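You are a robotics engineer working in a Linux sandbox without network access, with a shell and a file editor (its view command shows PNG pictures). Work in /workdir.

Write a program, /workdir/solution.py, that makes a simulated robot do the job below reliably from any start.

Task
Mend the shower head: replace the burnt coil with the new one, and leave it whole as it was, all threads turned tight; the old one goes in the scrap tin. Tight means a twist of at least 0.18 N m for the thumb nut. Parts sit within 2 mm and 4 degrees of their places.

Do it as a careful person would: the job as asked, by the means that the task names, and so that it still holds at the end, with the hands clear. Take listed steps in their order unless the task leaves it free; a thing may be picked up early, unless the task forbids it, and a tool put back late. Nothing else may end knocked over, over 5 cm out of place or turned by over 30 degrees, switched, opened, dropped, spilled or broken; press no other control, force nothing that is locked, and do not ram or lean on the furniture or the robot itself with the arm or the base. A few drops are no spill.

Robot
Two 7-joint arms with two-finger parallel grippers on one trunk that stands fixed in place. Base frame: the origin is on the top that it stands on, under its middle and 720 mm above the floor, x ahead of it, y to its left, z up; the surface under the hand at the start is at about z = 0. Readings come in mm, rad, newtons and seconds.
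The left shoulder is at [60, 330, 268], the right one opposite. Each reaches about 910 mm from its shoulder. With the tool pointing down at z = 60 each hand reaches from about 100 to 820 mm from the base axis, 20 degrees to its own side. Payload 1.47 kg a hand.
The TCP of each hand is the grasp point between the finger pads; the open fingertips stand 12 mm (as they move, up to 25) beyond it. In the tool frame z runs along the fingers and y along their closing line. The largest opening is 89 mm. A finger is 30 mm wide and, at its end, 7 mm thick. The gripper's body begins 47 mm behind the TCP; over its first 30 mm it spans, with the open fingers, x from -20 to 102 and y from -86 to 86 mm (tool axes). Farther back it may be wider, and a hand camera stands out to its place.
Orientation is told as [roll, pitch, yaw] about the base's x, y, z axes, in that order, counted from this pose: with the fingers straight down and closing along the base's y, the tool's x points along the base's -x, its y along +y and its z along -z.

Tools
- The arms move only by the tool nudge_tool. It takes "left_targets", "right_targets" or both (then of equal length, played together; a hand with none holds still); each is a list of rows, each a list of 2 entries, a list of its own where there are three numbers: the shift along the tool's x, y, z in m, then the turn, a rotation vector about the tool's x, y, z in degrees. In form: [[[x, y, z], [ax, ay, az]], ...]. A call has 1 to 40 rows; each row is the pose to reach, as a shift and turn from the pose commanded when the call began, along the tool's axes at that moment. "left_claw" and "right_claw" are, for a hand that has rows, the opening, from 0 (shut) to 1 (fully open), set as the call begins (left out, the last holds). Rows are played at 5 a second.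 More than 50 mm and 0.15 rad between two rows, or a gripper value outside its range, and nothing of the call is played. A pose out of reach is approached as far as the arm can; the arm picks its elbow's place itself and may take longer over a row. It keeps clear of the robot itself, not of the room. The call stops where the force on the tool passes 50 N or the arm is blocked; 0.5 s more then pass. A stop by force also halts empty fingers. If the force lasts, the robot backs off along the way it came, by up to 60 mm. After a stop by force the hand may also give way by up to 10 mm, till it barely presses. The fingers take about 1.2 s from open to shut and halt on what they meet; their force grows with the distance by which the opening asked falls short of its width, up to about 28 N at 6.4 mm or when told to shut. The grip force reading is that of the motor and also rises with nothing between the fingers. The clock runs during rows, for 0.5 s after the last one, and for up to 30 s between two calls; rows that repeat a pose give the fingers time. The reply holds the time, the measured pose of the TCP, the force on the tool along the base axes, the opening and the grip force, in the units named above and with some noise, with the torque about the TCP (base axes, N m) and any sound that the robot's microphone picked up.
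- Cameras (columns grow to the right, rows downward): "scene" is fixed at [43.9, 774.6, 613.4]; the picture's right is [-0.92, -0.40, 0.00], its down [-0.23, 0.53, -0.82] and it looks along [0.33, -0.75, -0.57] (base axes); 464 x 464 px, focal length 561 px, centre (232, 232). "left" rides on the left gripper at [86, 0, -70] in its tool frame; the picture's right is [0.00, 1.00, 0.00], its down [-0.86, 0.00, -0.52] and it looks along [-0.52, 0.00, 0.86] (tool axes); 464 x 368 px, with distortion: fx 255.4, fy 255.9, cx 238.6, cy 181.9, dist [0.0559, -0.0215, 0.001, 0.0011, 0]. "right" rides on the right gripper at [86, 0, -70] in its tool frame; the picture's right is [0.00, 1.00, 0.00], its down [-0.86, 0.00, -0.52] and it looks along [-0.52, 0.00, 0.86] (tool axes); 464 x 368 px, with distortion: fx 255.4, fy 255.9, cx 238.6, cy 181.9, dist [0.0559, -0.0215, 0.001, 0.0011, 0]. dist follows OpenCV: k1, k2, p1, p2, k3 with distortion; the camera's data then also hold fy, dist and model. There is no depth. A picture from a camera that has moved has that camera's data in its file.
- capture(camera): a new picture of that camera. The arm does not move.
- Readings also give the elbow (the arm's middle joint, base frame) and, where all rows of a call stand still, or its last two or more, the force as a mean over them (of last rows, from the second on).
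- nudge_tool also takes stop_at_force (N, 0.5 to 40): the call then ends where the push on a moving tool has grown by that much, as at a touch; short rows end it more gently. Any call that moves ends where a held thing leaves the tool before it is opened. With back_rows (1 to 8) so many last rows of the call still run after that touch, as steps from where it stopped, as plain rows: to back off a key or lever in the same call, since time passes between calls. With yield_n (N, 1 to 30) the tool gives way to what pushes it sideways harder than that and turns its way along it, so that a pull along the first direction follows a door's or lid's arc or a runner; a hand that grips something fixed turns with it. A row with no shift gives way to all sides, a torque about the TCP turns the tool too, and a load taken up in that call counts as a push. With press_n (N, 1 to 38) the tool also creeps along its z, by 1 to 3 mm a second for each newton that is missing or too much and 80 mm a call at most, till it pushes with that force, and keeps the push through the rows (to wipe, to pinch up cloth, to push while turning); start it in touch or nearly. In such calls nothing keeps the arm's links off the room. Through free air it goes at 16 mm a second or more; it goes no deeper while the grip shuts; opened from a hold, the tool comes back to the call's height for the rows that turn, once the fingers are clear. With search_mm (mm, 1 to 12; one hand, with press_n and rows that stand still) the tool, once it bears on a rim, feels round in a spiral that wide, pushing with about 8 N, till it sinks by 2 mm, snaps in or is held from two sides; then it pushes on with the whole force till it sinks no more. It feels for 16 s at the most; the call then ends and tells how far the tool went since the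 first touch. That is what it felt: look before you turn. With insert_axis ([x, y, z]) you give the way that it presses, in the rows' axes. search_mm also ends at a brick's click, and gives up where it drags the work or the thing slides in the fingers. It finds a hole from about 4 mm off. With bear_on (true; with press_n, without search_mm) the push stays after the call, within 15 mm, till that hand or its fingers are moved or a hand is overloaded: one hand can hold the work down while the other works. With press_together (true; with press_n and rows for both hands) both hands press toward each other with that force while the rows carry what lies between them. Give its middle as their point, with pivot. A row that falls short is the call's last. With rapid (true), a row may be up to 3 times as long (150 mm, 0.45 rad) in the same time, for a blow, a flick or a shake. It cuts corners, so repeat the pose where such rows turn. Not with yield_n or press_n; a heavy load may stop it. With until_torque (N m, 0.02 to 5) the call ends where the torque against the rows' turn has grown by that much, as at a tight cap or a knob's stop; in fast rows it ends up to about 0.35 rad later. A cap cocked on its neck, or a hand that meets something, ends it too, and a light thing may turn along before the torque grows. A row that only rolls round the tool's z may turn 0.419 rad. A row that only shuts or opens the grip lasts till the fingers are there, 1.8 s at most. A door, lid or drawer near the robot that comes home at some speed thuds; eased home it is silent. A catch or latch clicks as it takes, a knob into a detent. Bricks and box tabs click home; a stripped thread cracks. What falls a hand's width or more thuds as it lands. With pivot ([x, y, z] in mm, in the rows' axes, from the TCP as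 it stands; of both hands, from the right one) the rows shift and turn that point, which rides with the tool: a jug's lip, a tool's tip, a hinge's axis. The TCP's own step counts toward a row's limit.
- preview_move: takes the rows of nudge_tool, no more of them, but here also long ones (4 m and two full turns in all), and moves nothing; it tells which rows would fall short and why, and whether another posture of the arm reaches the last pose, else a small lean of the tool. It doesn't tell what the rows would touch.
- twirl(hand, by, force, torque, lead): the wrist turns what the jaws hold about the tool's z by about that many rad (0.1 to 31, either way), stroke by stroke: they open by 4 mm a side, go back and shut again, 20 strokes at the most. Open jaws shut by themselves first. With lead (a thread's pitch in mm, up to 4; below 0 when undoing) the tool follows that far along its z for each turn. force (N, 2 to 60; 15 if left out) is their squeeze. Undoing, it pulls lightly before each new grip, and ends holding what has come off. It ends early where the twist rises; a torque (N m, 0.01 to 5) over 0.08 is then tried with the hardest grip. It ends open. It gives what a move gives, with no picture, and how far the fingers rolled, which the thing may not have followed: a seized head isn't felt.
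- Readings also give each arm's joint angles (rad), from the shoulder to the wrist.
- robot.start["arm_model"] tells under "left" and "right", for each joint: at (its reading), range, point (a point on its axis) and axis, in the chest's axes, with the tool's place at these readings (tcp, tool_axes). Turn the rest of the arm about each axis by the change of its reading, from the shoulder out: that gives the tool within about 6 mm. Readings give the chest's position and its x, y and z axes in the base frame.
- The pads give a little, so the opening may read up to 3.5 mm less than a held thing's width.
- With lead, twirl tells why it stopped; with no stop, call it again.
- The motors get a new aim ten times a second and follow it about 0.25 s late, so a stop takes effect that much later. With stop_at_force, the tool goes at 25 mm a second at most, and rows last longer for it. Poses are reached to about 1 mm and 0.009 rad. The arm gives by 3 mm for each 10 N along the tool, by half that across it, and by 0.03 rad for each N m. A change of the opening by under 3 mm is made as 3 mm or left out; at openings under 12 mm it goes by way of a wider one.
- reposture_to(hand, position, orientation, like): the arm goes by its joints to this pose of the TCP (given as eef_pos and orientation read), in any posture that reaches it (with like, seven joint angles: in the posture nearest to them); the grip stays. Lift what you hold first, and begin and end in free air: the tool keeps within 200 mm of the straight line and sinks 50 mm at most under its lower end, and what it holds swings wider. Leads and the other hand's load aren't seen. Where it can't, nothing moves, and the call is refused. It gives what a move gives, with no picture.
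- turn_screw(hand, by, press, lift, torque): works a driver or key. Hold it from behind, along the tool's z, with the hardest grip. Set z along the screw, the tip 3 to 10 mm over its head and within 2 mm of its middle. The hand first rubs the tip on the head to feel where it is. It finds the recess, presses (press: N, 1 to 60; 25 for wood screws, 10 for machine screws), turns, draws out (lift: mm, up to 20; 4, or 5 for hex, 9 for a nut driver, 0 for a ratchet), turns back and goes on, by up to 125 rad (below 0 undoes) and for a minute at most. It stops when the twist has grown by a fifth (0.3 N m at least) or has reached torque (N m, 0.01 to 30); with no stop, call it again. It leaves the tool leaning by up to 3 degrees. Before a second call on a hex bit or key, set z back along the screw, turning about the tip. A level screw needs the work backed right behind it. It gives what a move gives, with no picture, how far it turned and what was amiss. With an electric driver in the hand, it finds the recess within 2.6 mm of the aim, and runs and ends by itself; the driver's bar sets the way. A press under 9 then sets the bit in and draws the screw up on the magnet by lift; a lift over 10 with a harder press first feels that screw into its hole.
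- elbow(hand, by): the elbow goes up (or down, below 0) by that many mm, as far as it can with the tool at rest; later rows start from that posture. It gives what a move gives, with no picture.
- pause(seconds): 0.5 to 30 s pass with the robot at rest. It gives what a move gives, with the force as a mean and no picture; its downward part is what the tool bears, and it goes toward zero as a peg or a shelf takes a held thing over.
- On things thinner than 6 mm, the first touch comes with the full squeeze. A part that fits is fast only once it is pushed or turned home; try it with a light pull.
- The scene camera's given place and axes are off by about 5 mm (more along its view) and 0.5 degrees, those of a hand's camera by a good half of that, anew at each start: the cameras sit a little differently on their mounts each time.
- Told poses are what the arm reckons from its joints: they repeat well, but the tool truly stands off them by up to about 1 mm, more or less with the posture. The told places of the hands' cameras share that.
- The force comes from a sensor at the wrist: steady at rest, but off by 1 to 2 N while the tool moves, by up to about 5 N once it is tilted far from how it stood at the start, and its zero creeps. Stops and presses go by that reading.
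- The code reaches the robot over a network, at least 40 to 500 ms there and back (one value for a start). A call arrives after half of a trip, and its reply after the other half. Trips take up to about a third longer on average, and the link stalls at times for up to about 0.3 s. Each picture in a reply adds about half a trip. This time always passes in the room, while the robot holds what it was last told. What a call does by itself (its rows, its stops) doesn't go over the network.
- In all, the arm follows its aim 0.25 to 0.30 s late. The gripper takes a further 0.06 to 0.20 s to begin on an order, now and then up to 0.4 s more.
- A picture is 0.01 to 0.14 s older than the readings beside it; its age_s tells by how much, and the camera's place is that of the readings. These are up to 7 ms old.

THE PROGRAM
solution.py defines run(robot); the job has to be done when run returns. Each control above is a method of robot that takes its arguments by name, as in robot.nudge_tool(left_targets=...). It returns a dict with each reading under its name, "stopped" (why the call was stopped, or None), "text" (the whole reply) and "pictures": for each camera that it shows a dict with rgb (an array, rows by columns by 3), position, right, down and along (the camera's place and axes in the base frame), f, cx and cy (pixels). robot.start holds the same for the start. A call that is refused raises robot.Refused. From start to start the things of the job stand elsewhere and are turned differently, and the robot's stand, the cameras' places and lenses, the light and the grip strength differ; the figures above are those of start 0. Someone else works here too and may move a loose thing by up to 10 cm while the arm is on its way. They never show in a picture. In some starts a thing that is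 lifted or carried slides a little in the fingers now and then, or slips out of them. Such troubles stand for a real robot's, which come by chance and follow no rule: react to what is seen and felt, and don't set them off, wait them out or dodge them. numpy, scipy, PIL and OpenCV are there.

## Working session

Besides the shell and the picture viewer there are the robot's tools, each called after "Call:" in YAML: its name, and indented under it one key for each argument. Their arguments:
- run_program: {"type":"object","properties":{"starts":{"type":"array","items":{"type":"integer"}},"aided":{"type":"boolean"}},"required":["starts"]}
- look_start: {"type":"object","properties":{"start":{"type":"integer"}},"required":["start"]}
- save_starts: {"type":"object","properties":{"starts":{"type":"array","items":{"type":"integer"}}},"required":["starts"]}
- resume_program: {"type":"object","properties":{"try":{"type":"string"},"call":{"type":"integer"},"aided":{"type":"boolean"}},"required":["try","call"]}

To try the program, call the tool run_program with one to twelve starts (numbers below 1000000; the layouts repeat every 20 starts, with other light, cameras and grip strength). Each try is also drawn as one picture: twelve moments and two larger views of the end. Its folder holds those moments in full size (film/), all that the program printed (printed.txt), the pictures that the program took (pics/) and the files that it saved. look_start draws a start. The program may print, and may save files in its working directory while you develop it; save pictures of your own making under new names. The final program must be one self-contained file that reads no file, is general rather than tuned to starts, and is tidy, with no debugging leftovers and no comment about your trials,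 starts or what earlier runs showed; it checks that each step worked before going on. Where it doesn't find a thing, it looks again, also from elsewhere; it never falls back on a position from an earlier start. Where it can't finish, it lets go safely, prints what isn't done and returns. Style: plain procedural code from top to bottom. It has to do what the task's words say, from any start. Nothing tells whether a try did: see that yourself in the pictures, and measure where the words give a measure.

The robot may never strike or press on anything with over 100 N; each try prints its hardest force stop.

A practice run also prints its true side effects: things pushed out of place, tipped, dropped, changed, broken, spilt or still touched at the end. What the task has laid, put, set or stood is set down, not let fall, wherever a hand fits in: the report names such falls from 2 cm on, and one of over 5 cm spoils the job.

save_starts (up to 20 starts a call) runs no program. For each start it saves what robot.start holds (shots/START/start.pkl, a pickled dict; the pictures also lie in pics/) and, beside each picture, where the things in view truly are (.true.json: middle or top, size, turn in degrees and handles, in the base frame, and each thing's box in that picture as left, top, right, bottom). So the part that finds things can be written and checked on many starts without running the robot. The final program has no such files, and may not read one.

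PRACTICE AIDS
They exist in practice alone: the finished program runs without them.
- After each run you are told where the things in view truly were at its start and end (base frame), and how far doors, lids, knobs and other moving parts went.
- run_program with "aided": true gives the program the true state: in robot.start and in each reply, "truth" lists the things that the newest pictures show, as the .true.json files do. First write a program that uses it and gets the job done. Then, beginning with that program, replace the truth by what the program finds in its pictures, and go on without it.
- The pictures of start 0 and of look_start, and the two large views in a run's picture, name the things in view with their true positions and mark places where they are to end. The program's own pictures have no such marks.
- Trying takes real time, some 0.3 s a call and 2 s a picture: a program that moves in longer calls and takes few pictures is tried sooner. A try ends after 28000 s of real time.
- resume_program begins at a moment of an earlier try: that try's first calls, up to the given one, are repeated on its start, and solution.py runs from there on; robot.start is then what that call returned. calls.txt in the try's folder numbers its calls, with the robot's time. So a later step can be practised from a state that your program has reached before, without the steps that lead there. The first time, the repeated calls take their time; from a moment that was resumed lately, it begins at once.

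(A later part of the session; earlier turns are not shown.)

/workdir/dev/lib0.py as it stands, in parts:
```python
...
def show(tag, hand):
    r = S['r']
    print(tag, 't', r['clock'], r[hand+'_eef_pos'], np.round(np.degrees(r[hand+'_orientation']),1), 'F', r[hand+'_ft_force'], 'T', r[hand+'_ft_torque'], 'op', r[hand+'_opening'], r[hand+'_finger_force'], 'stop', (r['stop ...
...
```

View /workdir/pics/m1.png

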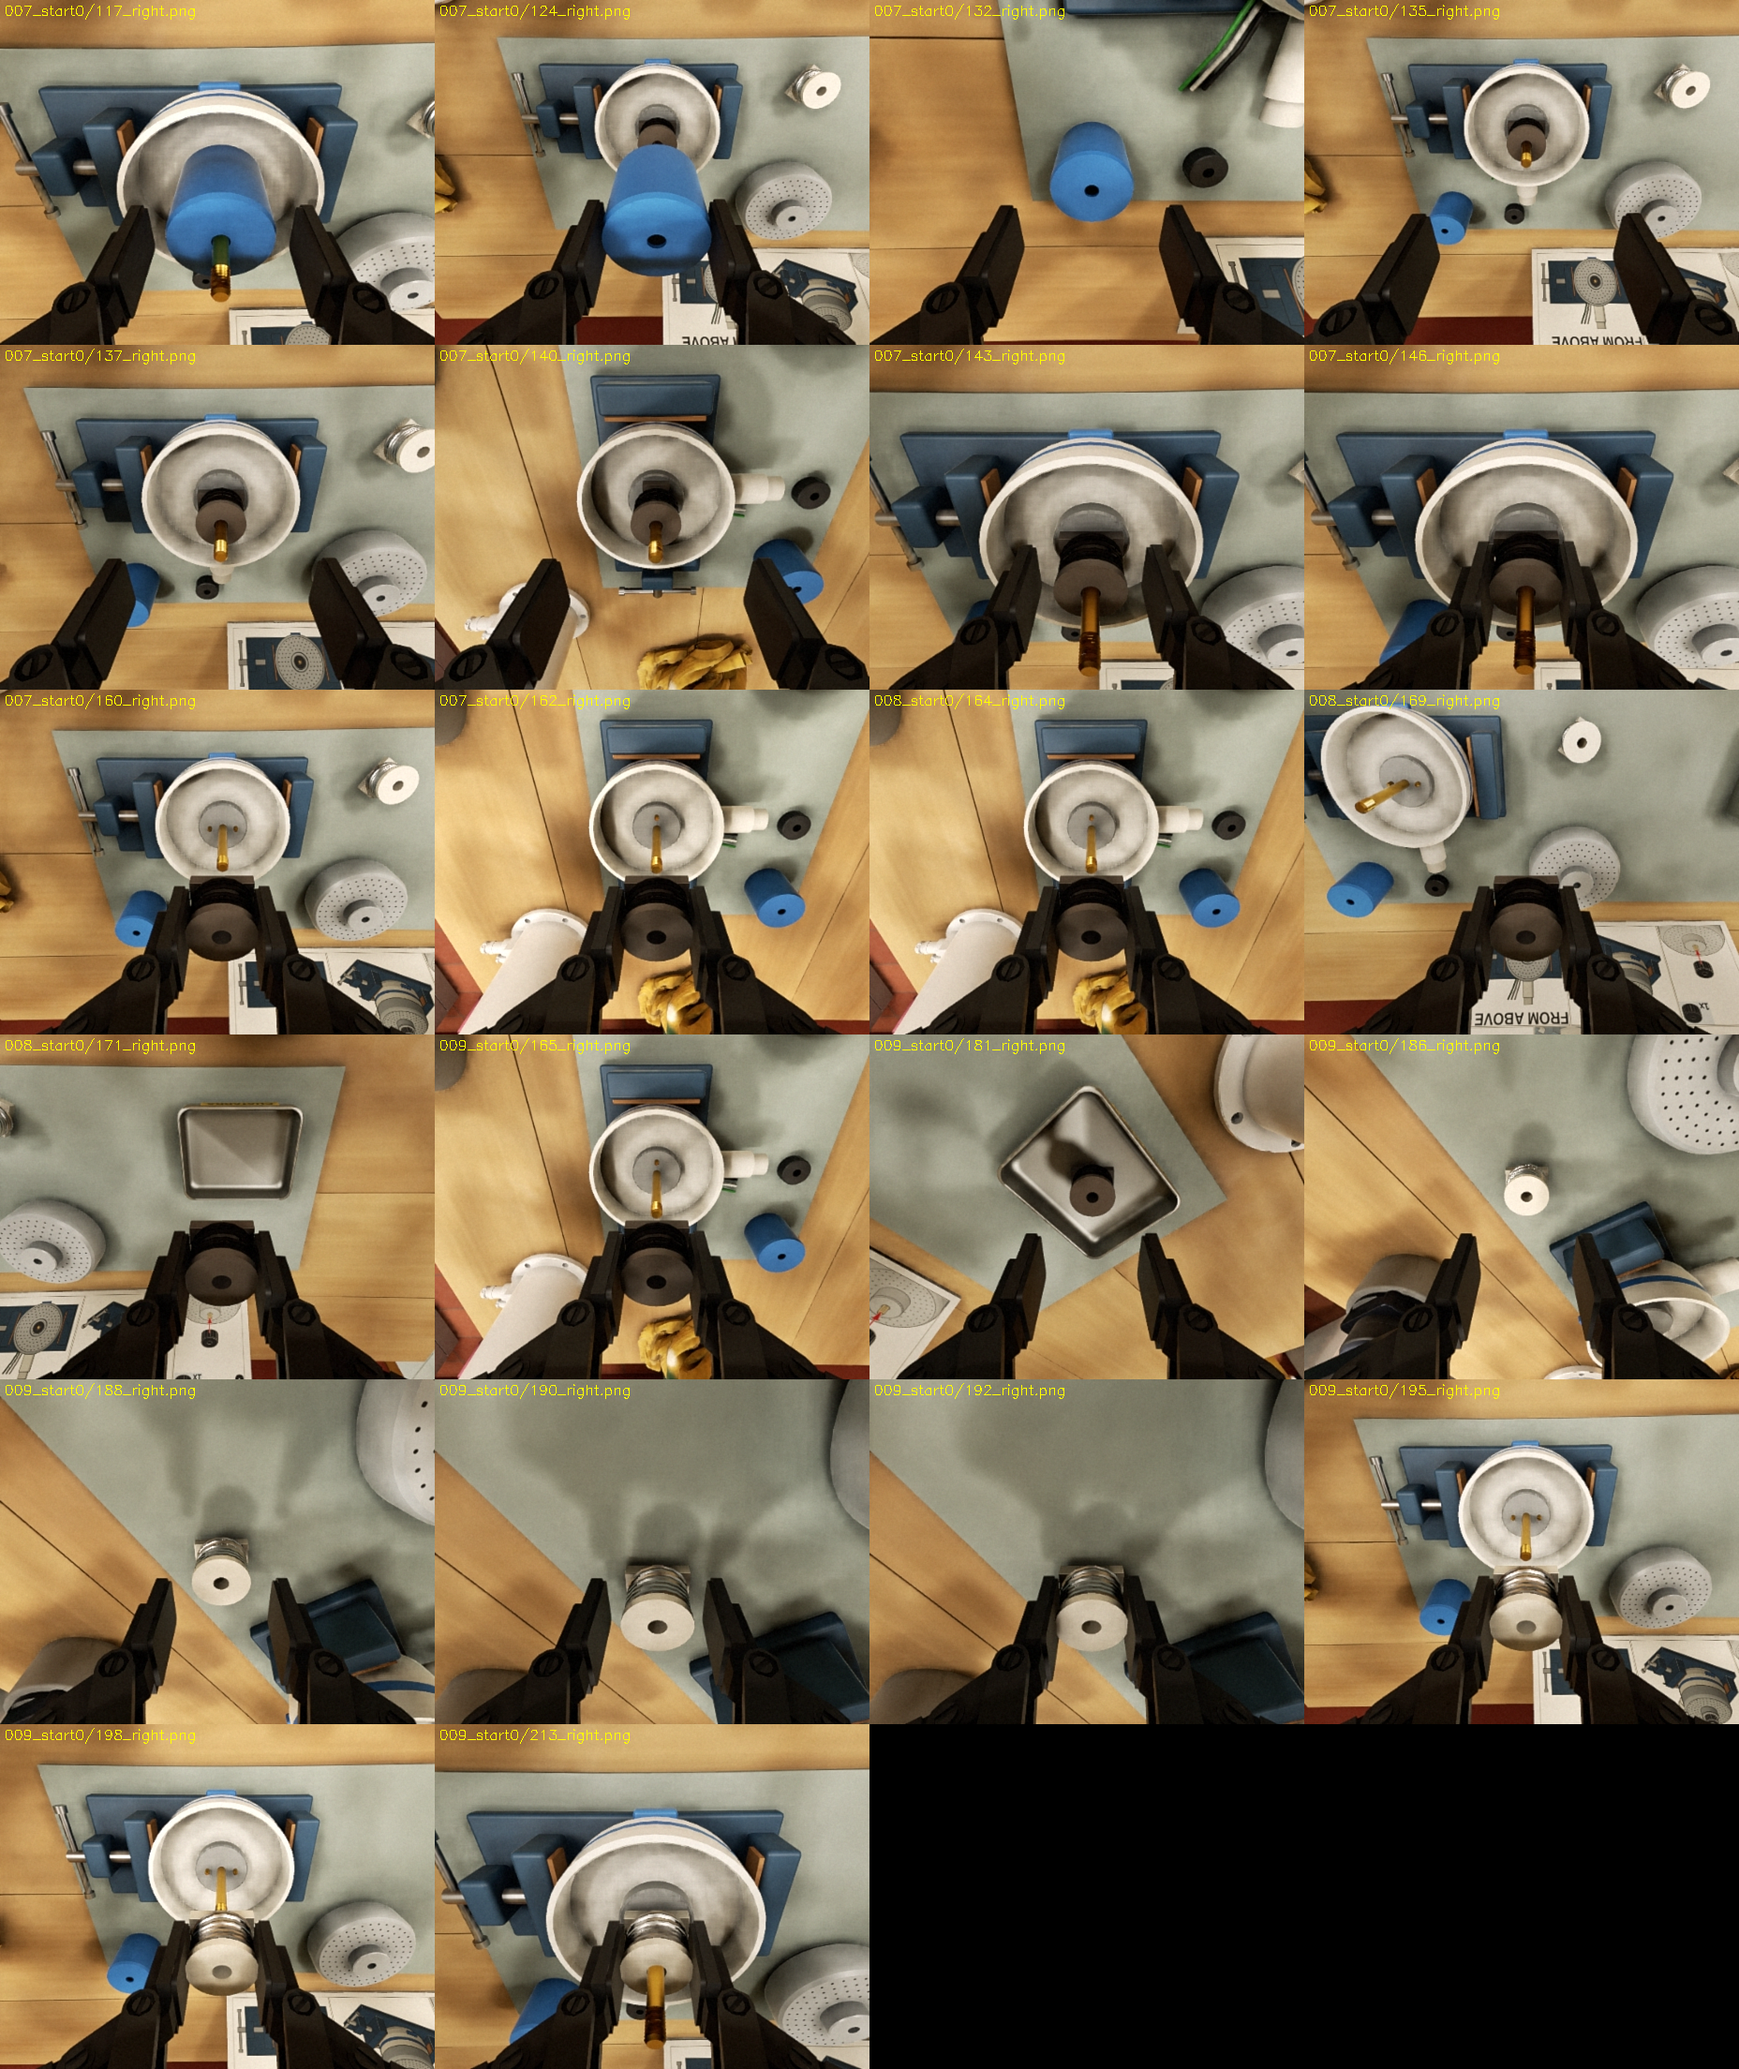

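View /workdir/pics/m2.png

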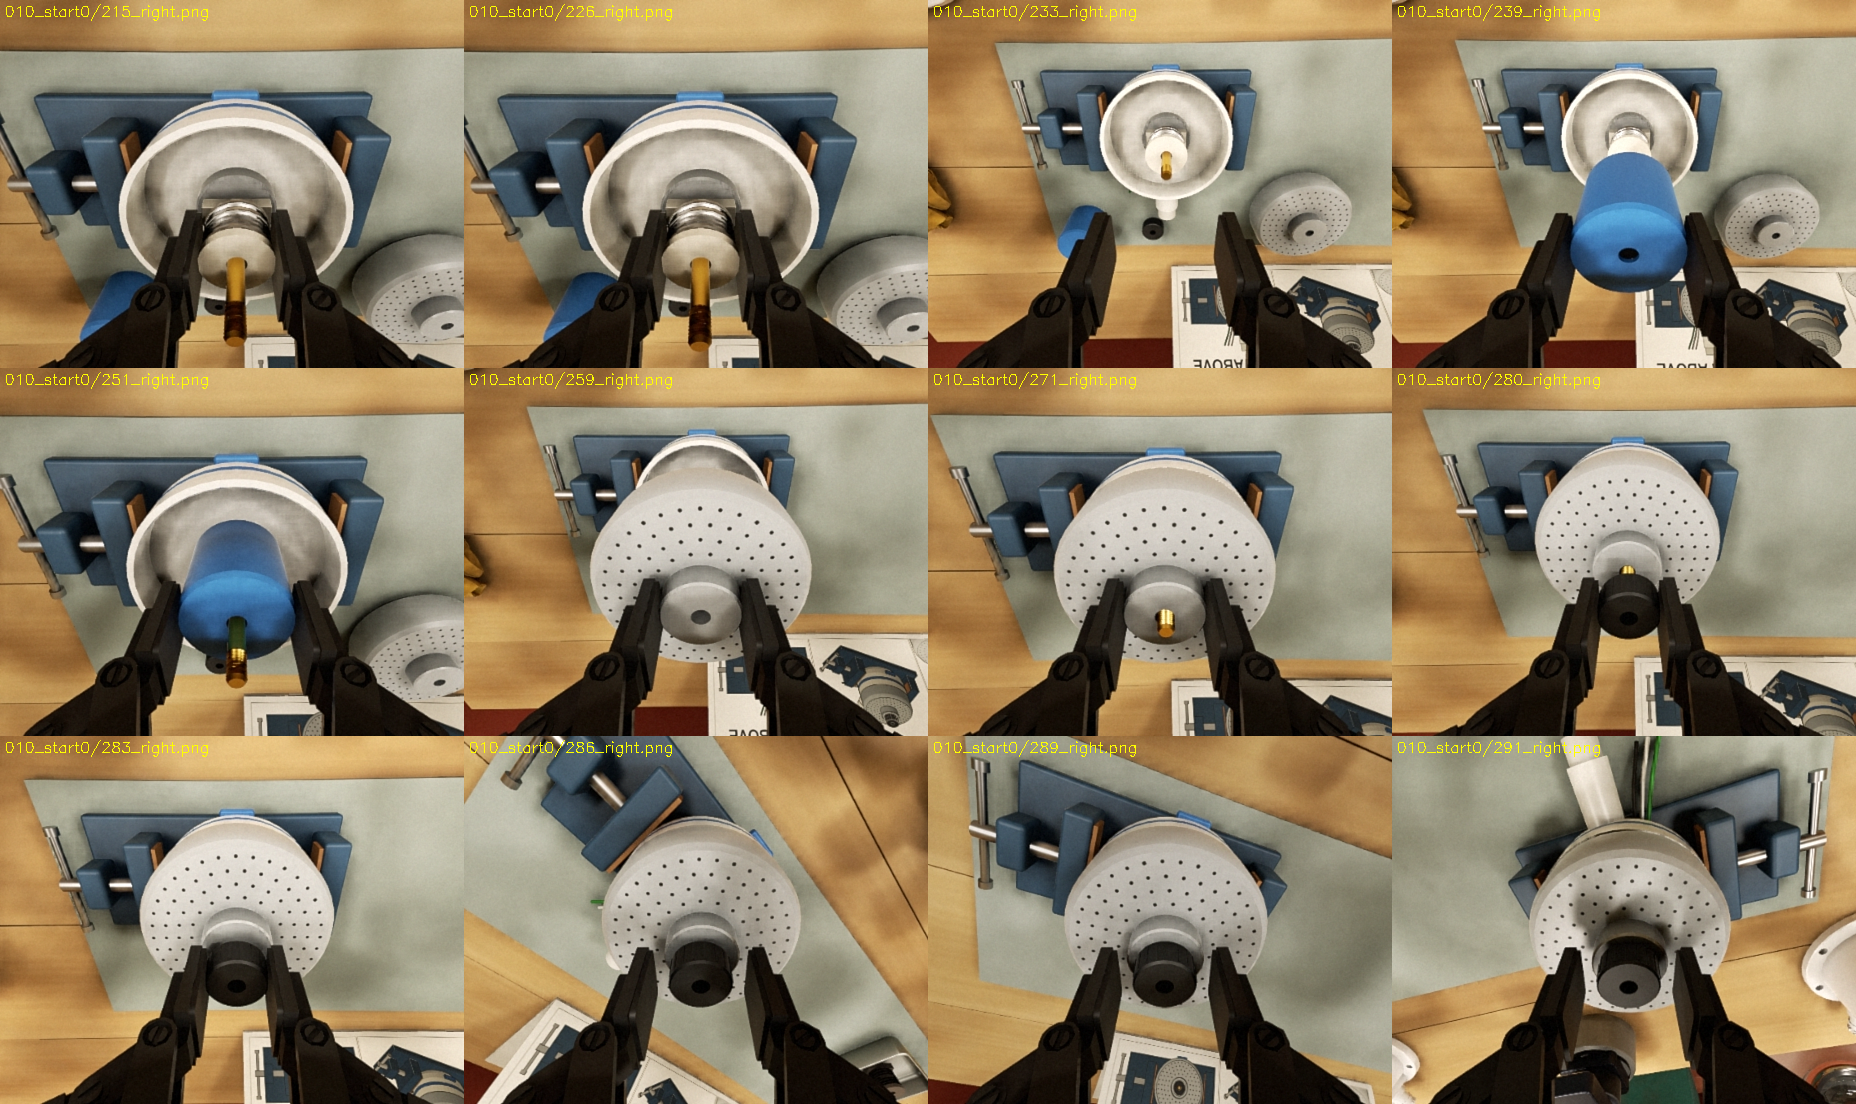

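```bash
cd /workdir && cat > dev/data.py <<'E'
import pickle, glob, numpy as np, cv2, json
def logs():
    out={}
    for f in sorted(glob.glob('/workdir/runs/01[12]_start*/log.pkl')):
        s=int(f.split('start')[1].split('/')[0]); out[s]=pickle.load(open(f,'rb'))
    return dict(sorted(out.items()))
def truth(e):
    return {t['name']:t for t in e['truth'] if 'centre' in t}
def sheet(ims,out,cols,scale=1.0,labels=None):
    o=[]
    for i,im in enumerate(ims):
        im=np.ascontiguousarray(im)
        if im.ndim==2: im=np.dstack([im]*3)
        im=np.clip(im,0,255).astype(np.uint8)
        if scale!=1: im=cv2.resize(im,None,fx=scale,fy=scale,interpolation=cv2.INTER_CUBIC)
        im=im.copy()
        if labels: cv2.putText(im,str(labels[i]),(3,13),0,0.45,(255,0,0),1)
        o.append(im)
    h=max(i.shape[0] for i in o); w=max(i.shape[1] for i in o)
    o=[cv2.copyMakeBorder(i,0,h-i.shape[0],0,w-i.shape[1],0) for i in o]
    while len(o)%cols: o.append(np.zeros_like(o[0]))
    cv2.imwrite(out,np.vstack([np.hstack(o[i:i+cols]) for i in range(0,len(o),cols)])[...,::-1])
E
python3 - <<'E'
import sys; sys.path.insert(0,'dev')
from data import *
L=logs()
sheet([l[1]['pic']['rgb'] for l in L.values()],'pics/m1.png',4,1,list(L))
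ims=[];lab=[]
for s in (2,10,4,24,17,12):
    for k in (6,7,8,9):
        e=L[s][k]; im=e['pic']['rgb'][90:270,146:326]; ims.append(im); lab.append(f'{s} {k}')
sheet(ims,'pics/m2.png',8,1.25,lab)
print({k:v for k,v in L[2][6]['pic'].items() if k!='rgb'})
print(L[2][6]['truth'])
E
```

```text
{'position': array([201. ,  34.1, 289. ]), 'right': array([-0.0059, -1.    ,  0.0049]), 'down': array([-0.8555,  0.0076,  0.5178]), 'along': array([-0.5179, -0.0011, -0.8555]), 'f': 255.4, 'cx': 238.6, 'cy': 181.9, 'fy': 255.9, 'dist': array([ 0.0559, -0.0215,  0.001 ,  0.0011,  0.    ]), 'model': 'radial', 'age_s': 0.023}
[{'name': 'spray plate', 'centre': [225.0, -160.0, 103.0], 'size': [116.0, 116.0, 51.0], 'yaw': -90.0, 'tilt': 0, 'foot_top_z': [78.0, 129.0]}, {'name': 'new coil', 'centre': [114.0, 33.0, 17.0], 'size': [36.0, 33.0, 36.0], 'yaw': -71.0, 'tilt': 90, 'foot_top_z': [-6.0, 40.0]}, {'name': 'thumb nut', 'centre': [225.0, -160.0, 137.0], 'size': [30.0, 30.0, 16.0], 'yaw': -90.0, 'tilt': 0, 'foot_top_z': [129.0, 145.0]}, {'name': 'scrap tin', 'top': [230.0, 245.0, 13.0], 'size': [108.0, 88.0], 'yaw': -90.0}, {'name': 'shower repair board', 'centre': [285.0, 10.0, 5.0], 'size': [670.0, 270.0, 9.0], 'yaw': -90.0, 'tilt': 0, 'foot_top_z': [0.0, 9.0]}, {'name': 'shower head body', 'centre': [249.0, -190.0, 74.0], 'size': [230.0, 164.0, 129.0], 'yaw': -90.0, 'tilt': 0, 'foot_top_z': [9.0, 138.0]}, {'name': 'scrap tin', 'centre': [230.0, 245.0, 23.0], 'size': [120.0, 100.0, 28.0], 'yaw': -90.0, 'tilt': 0, 'foot_top_z': [9.0, 37.0]}, {'name': 'shower head leaflet', 'centre': [545.0, -32.0, 133.0], 'size': [420.0, 193.0, 265.0], 'yaw': -92.0, 'tilt': 0, 'foot_top_z': [0.0, 265.0]}]
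```

View /workdir/pics/m1.png

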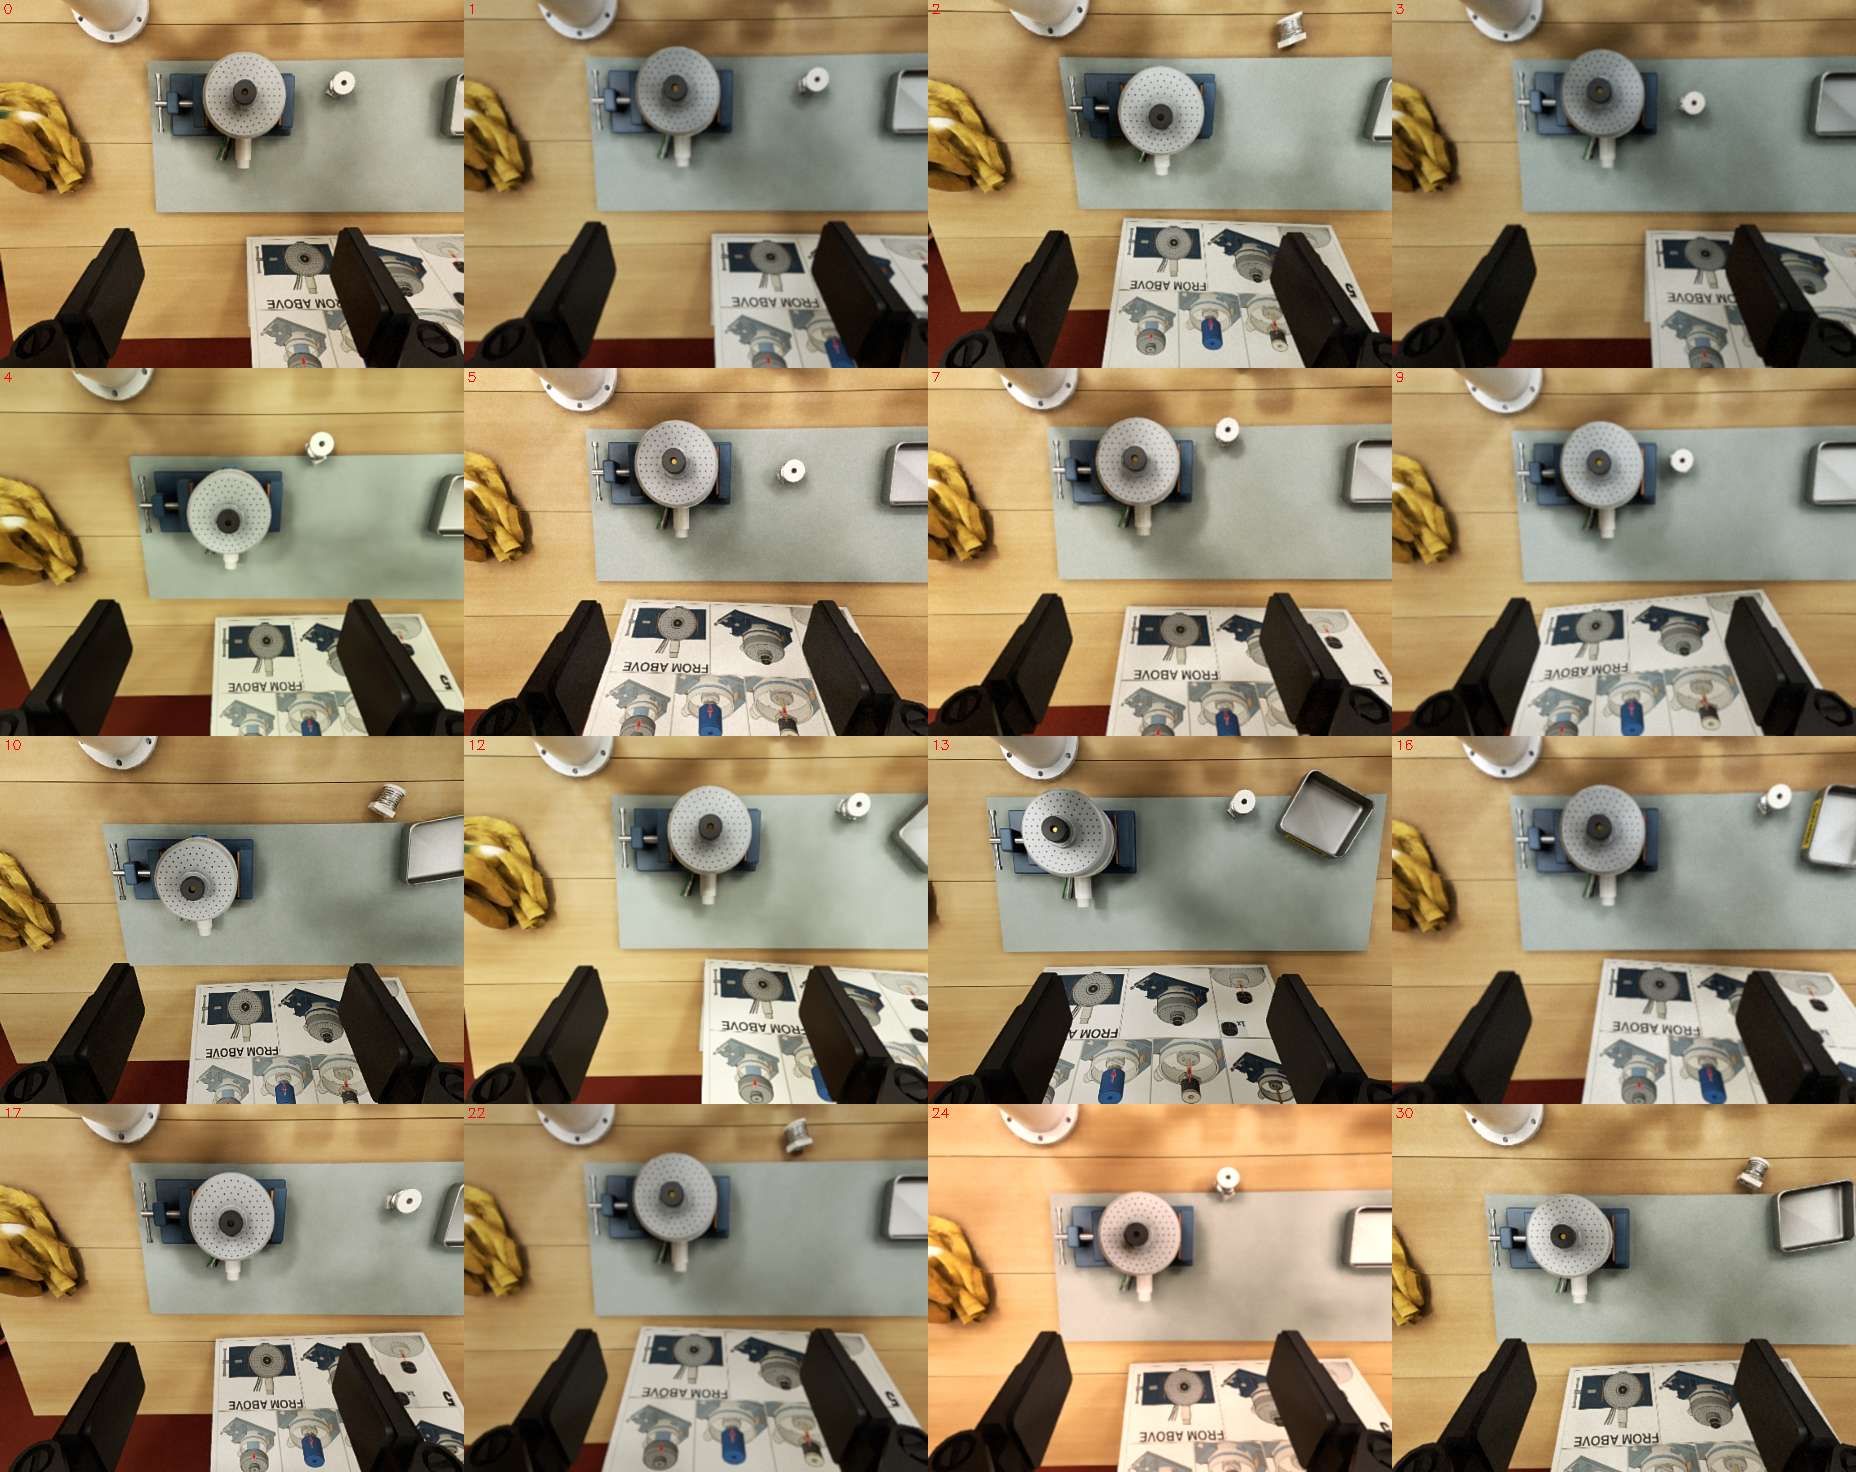

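View /workdir/pics/m2.png

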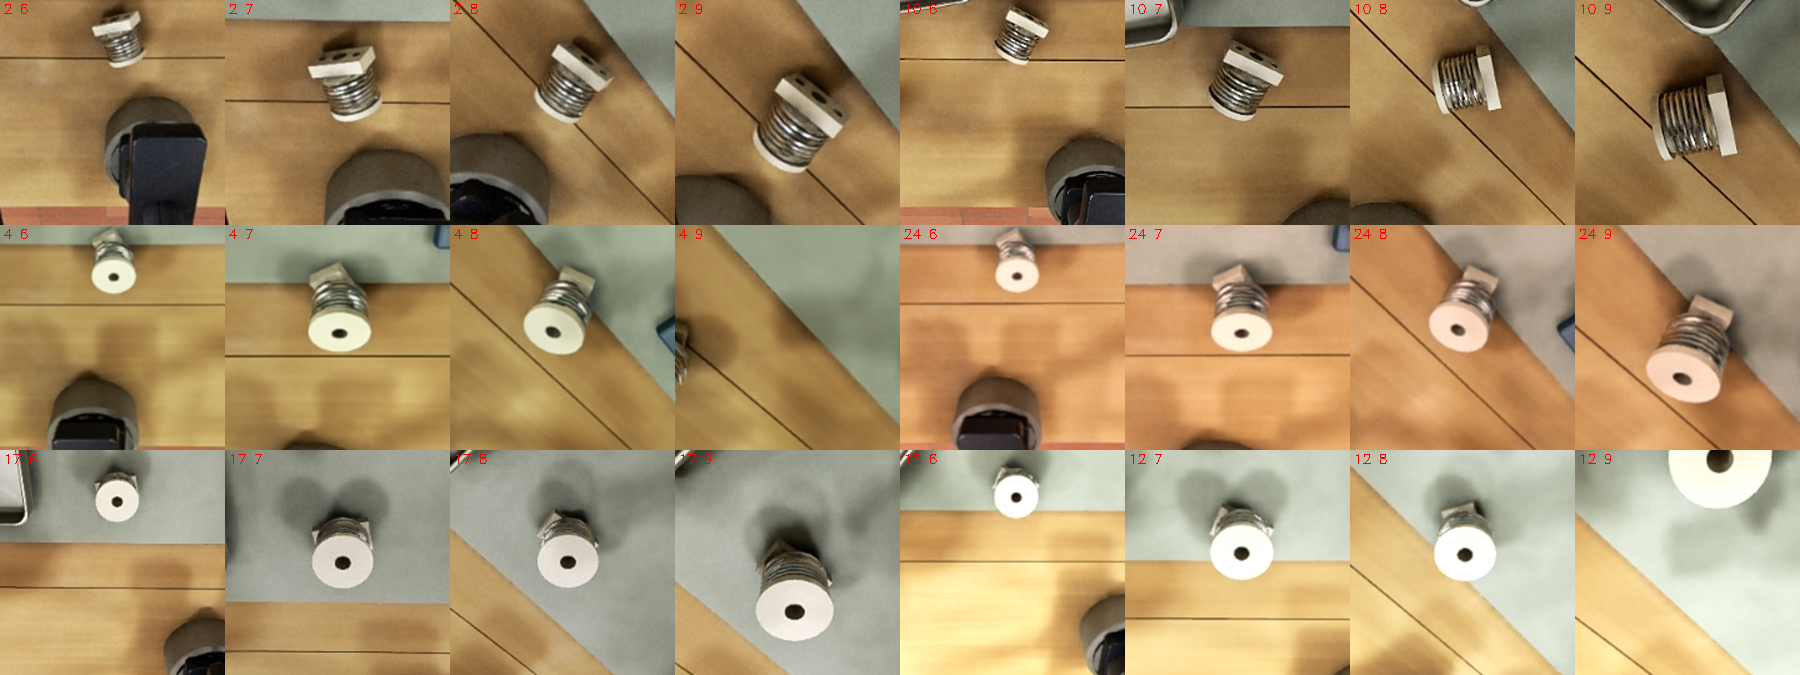

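```bash
cd /workdir && cat > dev/vis.py <<'E'
import cv2
import numpy as np
from scipy.spatial.transform import Rotation as Rot

UP = np.array([0., 0., 1.])
MOUNT = np.zeros(6)


def turn(vector):
    """Rotation matrix of a rotation vector in degrees."""
    return Rot.from_rotvec(np.asarray(vector, float), degrees=True).as_matrix()


def prism(corners, z0, z1, taper=1.0):
    """A convex solid: its face planes, its corners and its edges cut into short pieces."""
    n = len(corners)
    low, high = np.c_[corners, np.full(n, z0)], np.c_[corners * taper, np.full(n, z1)]
    sides = np.cross(np.roll(low, -1, 0) - low, high - low)
    sides /= np.linalg.norm(sides, axis=1, keepdims=True)
    pieces = []
    for i in range(n):
        for a, b, other, sharp in ((low[i - 1], low[i], -UP, 1), (high[i - 1], high[i], UP, 1),
                                   (low[i], high[i], sides[i], n == 4)):
            cuts = max(1, round(np.linalg.norm(b - a) / 2.5))
            pieces += [[*(a + (b - a) * (k + 0.5) / cuts), *((b - a) / cuts), *sides[i - 1], *other, sharp]
                       for k in range(cuts)]
    planes = np.vstack([np.c_[sides, np.sum(sides * low, 1)], [0, 0, 1, z1], [0, 0, -1, -z0]])
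    return dict(planes=planes, corners=np.vstack([low, high]), edges=np.array(pieces))


def cylinder(radius, z0, z1, top_radius=None, x=0.0):
    n = int(np.clip(radius * 2.5, 12, 72))
    angles = np.arange(n) * 2 * np.pi / n
    ring = np.c_[np.cos(angles), np.sin(angles)] * radius / np.cos(np.pi / n)
    return prism(ring + [x, 0], z0, z1, (top_radius or radius) / radius)


def block(x0, x1, y0, y1, z0, z1):
    return prism(np.array([[x0, y0], [x1, y0], [x1, y1], [x0, y1]], float), z0, z1)


def mark(radius, z, facing=1, x=0.0):
    """The round outline of a hole in a level face."""
    edges = cylinder(radius, z, z + 1, x=x)['edges']
    edges = edges[edges[:, 2] == z]
    edges[:, 6:9] = edges[:, 9:12] = facing * UP
    return edges


def shape(solids, marks=()):
    return dict(solids=[s['planes'] for s in solids], corners=np.vstack([s['corners'] for s in solids]),
                edges=np.vstack([s['edges'] for s in solids] + list(marks)))


def prepare(picture, tcp, axes, opening):
    """A picture without its distortion, with its edge strengths and the hand's state."""
    lens = np.array([[picture['f'], 0, picture['cx']], [0, picture.get('fy', picture['f']), picture['cy']], [0, 0, 1]])
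    rgb = np.asarray(picture['rgb'], np.float32)
    maps = cv2.initUndistortRectifyMap(lens, np.asarray(picture.get('dist', np.zeros(5)), float), None, lens,
                                       rgb.shape[1::-1], cv2.CV_32F)
    rgb = np.clip(cv2.remap(rgb, *maps, cv2.INTER_CUBIC, borderMode=cv2.BORDER_REPLICATE), 0, 255)
    tone = cv2.GaussianBlur(np.sqrt(rgb + 4), (0, 0), 0.7)
    gx, gy = (cv2.Sobel(tone, cv2.CV_32F, *d, scale=1 / 8) for d in ((1, 0), (0, 1)))
    tensor = np.dstack([(gx * gx).mean(2), (gx * gy).mean(2), (gy * gy).mean(2)])
    oriented = []
    for angle in np.arange(12) * np.pi / 6:
        energy = (tensor[..., 0] - tensor[..., 2]) * np.cos(angle) + 2 * tensor[..., 1] * np.sin(angle)
        strength = np.sqrt(np.maximum(energy - 0.4 * (tensor[..., 0] + tensor[..., 2]), 0))
        oriented.append(cv2.GaussianBlur(cv2.dilate(strength / (strength + 0.2), np.ones((3, 3))), (0, 0), 1.0))
    return dict(rgb=rgb, tensor=tensor, oriented=np.array(oriented), lens=lens, tcp=tcp, tool=axes, opening=opening,
                eye=np.array(picture['position'], float),
                axes=np.array([picture['right'], picture['down'], picture['along']], float))


def project(view, points, mount=None):
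    mount = MOUNT if mount is None else mount
    local = ((points - view['eye']) @ view['axes'].T - mount[:3]) @ turn(mount[3:])
    return local[..., :2] / np.maximum(local[..., 2:], 1) * np.diag(view['lens'])[:2] + view['lens'][:2, 2]


def sample(image, pixels):
    pixels = pixels.astype(np.float32)
    return cv2.remap(image, pixels[..., 0], pixels[..., 1], cv2.INTER_LINEAR, borderMode=cv2.BORDER_REPLICATE)


def hidden(points, eye, solids):
    """Which points are screened from the eye by any of the convex solids."""
    result = np.zeros(len(points), bool)
    for planes in solids:
        start = points @ planes[:, :3].T - planes[:, 3] + 0.15
        slope = (eye - points) @ planes[:, :3].T + 1e-9
        crossing = -start / slope
        result |= np.where(slope < 0, crossing, 0).max(1).clip(0) < np.where(slope > 0, crossing, 1).min(1)
    return result


def fingers(opening):
    """The two fingers as blocks in the tool frame."""
    half, tip = opening / 2, np.interp(opening, [30, 50, 70, 89], [25, 23, 18.5, 12])
    return [block(-16, 16, *sorted((side * half, side * (half + 12))), -60, tip + 1)['planes'] for side in (-1, 1)]


def outline(view, model, pose):
    """The edges of a model that this view shows: points, pixels, pixel normals and lengths."""
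    place, axes = pose
    edges = model['edges']
    eye = axes.T @ (view['eye'] - place)
    sight = eye - edges[:, :3]
    first, second = np.sum(sight * edges[:, 6:9], 1) > 0, np.sum(sight * edges[:, 9:12], 1) > 0
    edges = edges[(first != second) | (first & (edges[:, 12] > 0))]
    edges = edges[~hidden(edges[:, :3], eye, model['solids'])]
    points = edges[:, :3] @ axes.T + place
    pixels = project(view, points)
    along = project(view, points + edges[:, 3:6] @ axes.T) - pixels
    length = np.linalg.norm(along, axis=1) + 1e-6
    seen = np.all((pixels > 3) & (pixels < np.array(view['rgb'].shape[1::-1]) - 4), 1)
    seen &= ~hidden((points - view['tcp']) @ view['tool'], (view['eye'] - view['tcp']) @ view['tool'], view['fingers'])
    return points[seen], pixels[seen], (along[:, ::-1] * [1, -1] / length[:, None])[seen], length[seen]


def edge_offsets(view, pixels, normals, reach):
    """For each outline pixel: how far along its normal the picture's edge lies, and how clear it is."""
    steps = np.arange(-reach - 0.5, reach + 0.51, 0.5)
    tensor = sample(view['tensor'], pixels[:, None] + steps[:, None] * normals[:, None])
    nx, ny = normals[:, :1], normals[:, 1:]
    across = tensor[..., 0] * nx * nx + 2 * tensor[..., 1] * nx * ny + tensor[..., 2] * ny * ny
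    strength = np.sqrt(np.maximum(across - 2 * (tensor[..., 0] + tensor[..., 2] - across), 0))
    left, middle, right = strength[:, :-2], strength[:, 1:-1], strength[:, 2:]
    clear = middle / (middle + 0.2) * (middle >= left) * (middle > right)
    best = np.arange(len(pixels)), np.argmax(clear / (1 + (steps[1:-1] / reach) ** 2), 1)
    fine = (left - right)[best] / np.minimum((left - 2 * middle + right)[best], -1e-6) / 4
    return steps[1:-1][best[1]] + np.clip(fine, -0.5, 0.5), clear[best]


def shifted(pose, change, height):
    """The pose moved by change (mm, degrees; its own axes) about the point at this height on its axis."""
    place, axes = pose
    new = axes @ turn(change[3:6])
    return place + axes @ (change[:3] + height * UP) - new @ (height * UP), new


def refine(views, model, pose, spread, calibrate=False, reaches=(5, 4, 3, 2, 2, 1.5)):
    """Fits a pose to the edges in the views. spread: how far each of its six values may be off."""
    height = model['corners'][:, 2].max() / 2
    spread = np.r_[spread, [3, 3, 3, 0.4, 0.4, 0.4] if calibrate else []] + 1e-3
    values = np.r_[np.zeros(6), MOUNT][:len(spread)]
    for reach in reaches:
        place, axes = shifted(pose, values, height)
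        matrix, pull = np.diag(spread ** -2.), -values / spread ** 2
        for view in views:
            points, pixels, normals, length = outline(view, model, (place, axes))
            if len(points) < 5:
                continue
            offsets, clear = edge_offsets(view, pixels, normals, reach)
            slopes = []
            for step in np.eye(len(spread)) * 0.01:
                p, a = shifted(pose, values + step, height)
                moved = project(view, (points - place) @ axes @ a.T + p, MOUNT + step[6:] if calibrate else MOUNT)
                slopes.append(np.sum((moved - pixels) * normals, 1) / 0.01)
            slopes = np.array(slopes)
            weight = clear ** 2 * np.minimum(length, 4) / (1 + (offsets / reach * 2) ** 2) ** 2 / reach
            matrix += slopes * weight @ slopes.T
            pull += slopes @ (weight * offsets)
        values += np.linalg.solve(matrix, pull)
        if calibrate:
            MOUNT[:] = values[6:]
    return shifted(pose, values, height)


def agreement(views, model, pose):
    """How well the views bear out a pose, from 0 to 1, and the length of outline that they show."""
    found = total = 0.0
    for view in views:
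        _, pixels, normals, length = outline(view, model, pose)
        if len(pixels):
            offsets, clear = edge_offsets(view, pixels, normals, 2)
            found += np.sum(length * clear * np.exp(-(offsets / 1.3) ** 2))
            total += length.sum()
    return found / max(total, 60), total
E
sed -i "s/tcp=tcp, tool=axes, opening=opening,/tcp=tcp, tool=axes, fingers=fingers(opening),/" dev/vis.py
cat >> dev/data.py <<'E'
import vis
def view_of(e):
    return vis.prepare(e['pic'], e['pose'][0], e['pose'][3], e['opening'])
def view_png(f, opening=89):
    j=json.load(open(f[:-4]+'.json')); 
    j['rgb']=cv2.imread(f)[...,::-1]
    A=np.array([j['right'],j['down'],j['along']])
    C=np.array([[0,1,0],[-0.8572,0,-0.515],[-0.515,0,0.8572]])
    tool=A.T@C
    u,_,v=np.linalg.svd(tool); tool=u@v
    tcp=np.array(j['position'])-tool@[86,0,-70]
    return vis.prepare(j,tcp,tool,opening)
def overlay(view, items, scale=4, half=None, centre=None):
    px=[vis.outline(view,m,p)[1] for m,p in items]
    allp=np.vstack(px)
    if centre is None: centre=(allp.min(0)+allp.max(0))/2 if len(allp) else np.array([232,184.])
    if half is None: half=np.ptp(allp,axis=0).max()/2+10 if len(allp) else 100; scale=scale/half/2
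    n=int(2*half*scale)
    M=np.array([[scale,0,-(centre[0]-half)*scale],[0,scale,-(centre[1]-half)*scale]],float)
    im=np.clip(cv2.warpAffine(view['rgb'],M,(n,n),flags=cv2.INTER_CUBIC),0,255).astype(np.uint8)
    for p,c in zip(px,[(255,0,0),(0,255,0),(0,255,255),(255,0,255)]*3):
        for q in p@M[:,:2].T+M[:,2]: cv2.circle(im,(int(q[0]*16),int(q[1]*16)),16,c,-1,cv2.LINE_AA,4)
    return im
E
cat runs/007_start0/pics/117_right.json | tr -d ' \n'; echo
cat > dev/t1.py <<'E'
from data import *
from vis import *
L=logs()
HEAD=shape([cylinder(58,78,108),cylinder(58,108,115,54),cylinder(20,115,129),cylinder(15,129,145)],[mark(4,145)])
ims=[]
for s in (0,13):
    l=L[s]; h=np.array([*truth(l[2])['thumb nut']['centre'][:2],0.])
    V=[view_of(e) for e in l[2:6]]
    MOUNT[:]=0
    p=refine(V,HEAD,(h,np.eye(3)),[3,3,0,0,0,0],True,(6,6,5,4,3,2,2,1.5,1.5))
    print(s,p[0]-h,MOUNT.round(2),agreement(V,HEAD,p))
    ims+=[overlay(v,[(HEAD,p)],800) for v in V[:2]]
sheet(ims,'../pics/m1.png',2)
E
cd dev && python3 t1.py
```

```text
{"position":[139.2,-109.3,188.0],"right":[0.01,1.0,0.0078],"down":[0.8575,-0.0125,0.5143],"along":[0.5144,0.0016,-0.8576],"f":255.4,"cx":238.6,"cy":181.9,"fy":255.9,"dist":[0.0559,-0.0215,0.001,0.0011,0],"model":"radial","age_s":0.044}
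0 [-1.09891867e-01  2.93783097e-01 -4.44522897e-07] [ 0.89  0.84 -4.34 -0.02  0.16  0.12] (np.float64(0.4732317130837164), np.float64(6867.868508683338))
13 [-1.24429074e-02 -3.75974585e-01  2.32319778e-07] [ 0.13  1.16  3.13  0.69 -0.42 -0.31] (np.float64(0.3853249300373378), np.float64(7119.275516784222))
```

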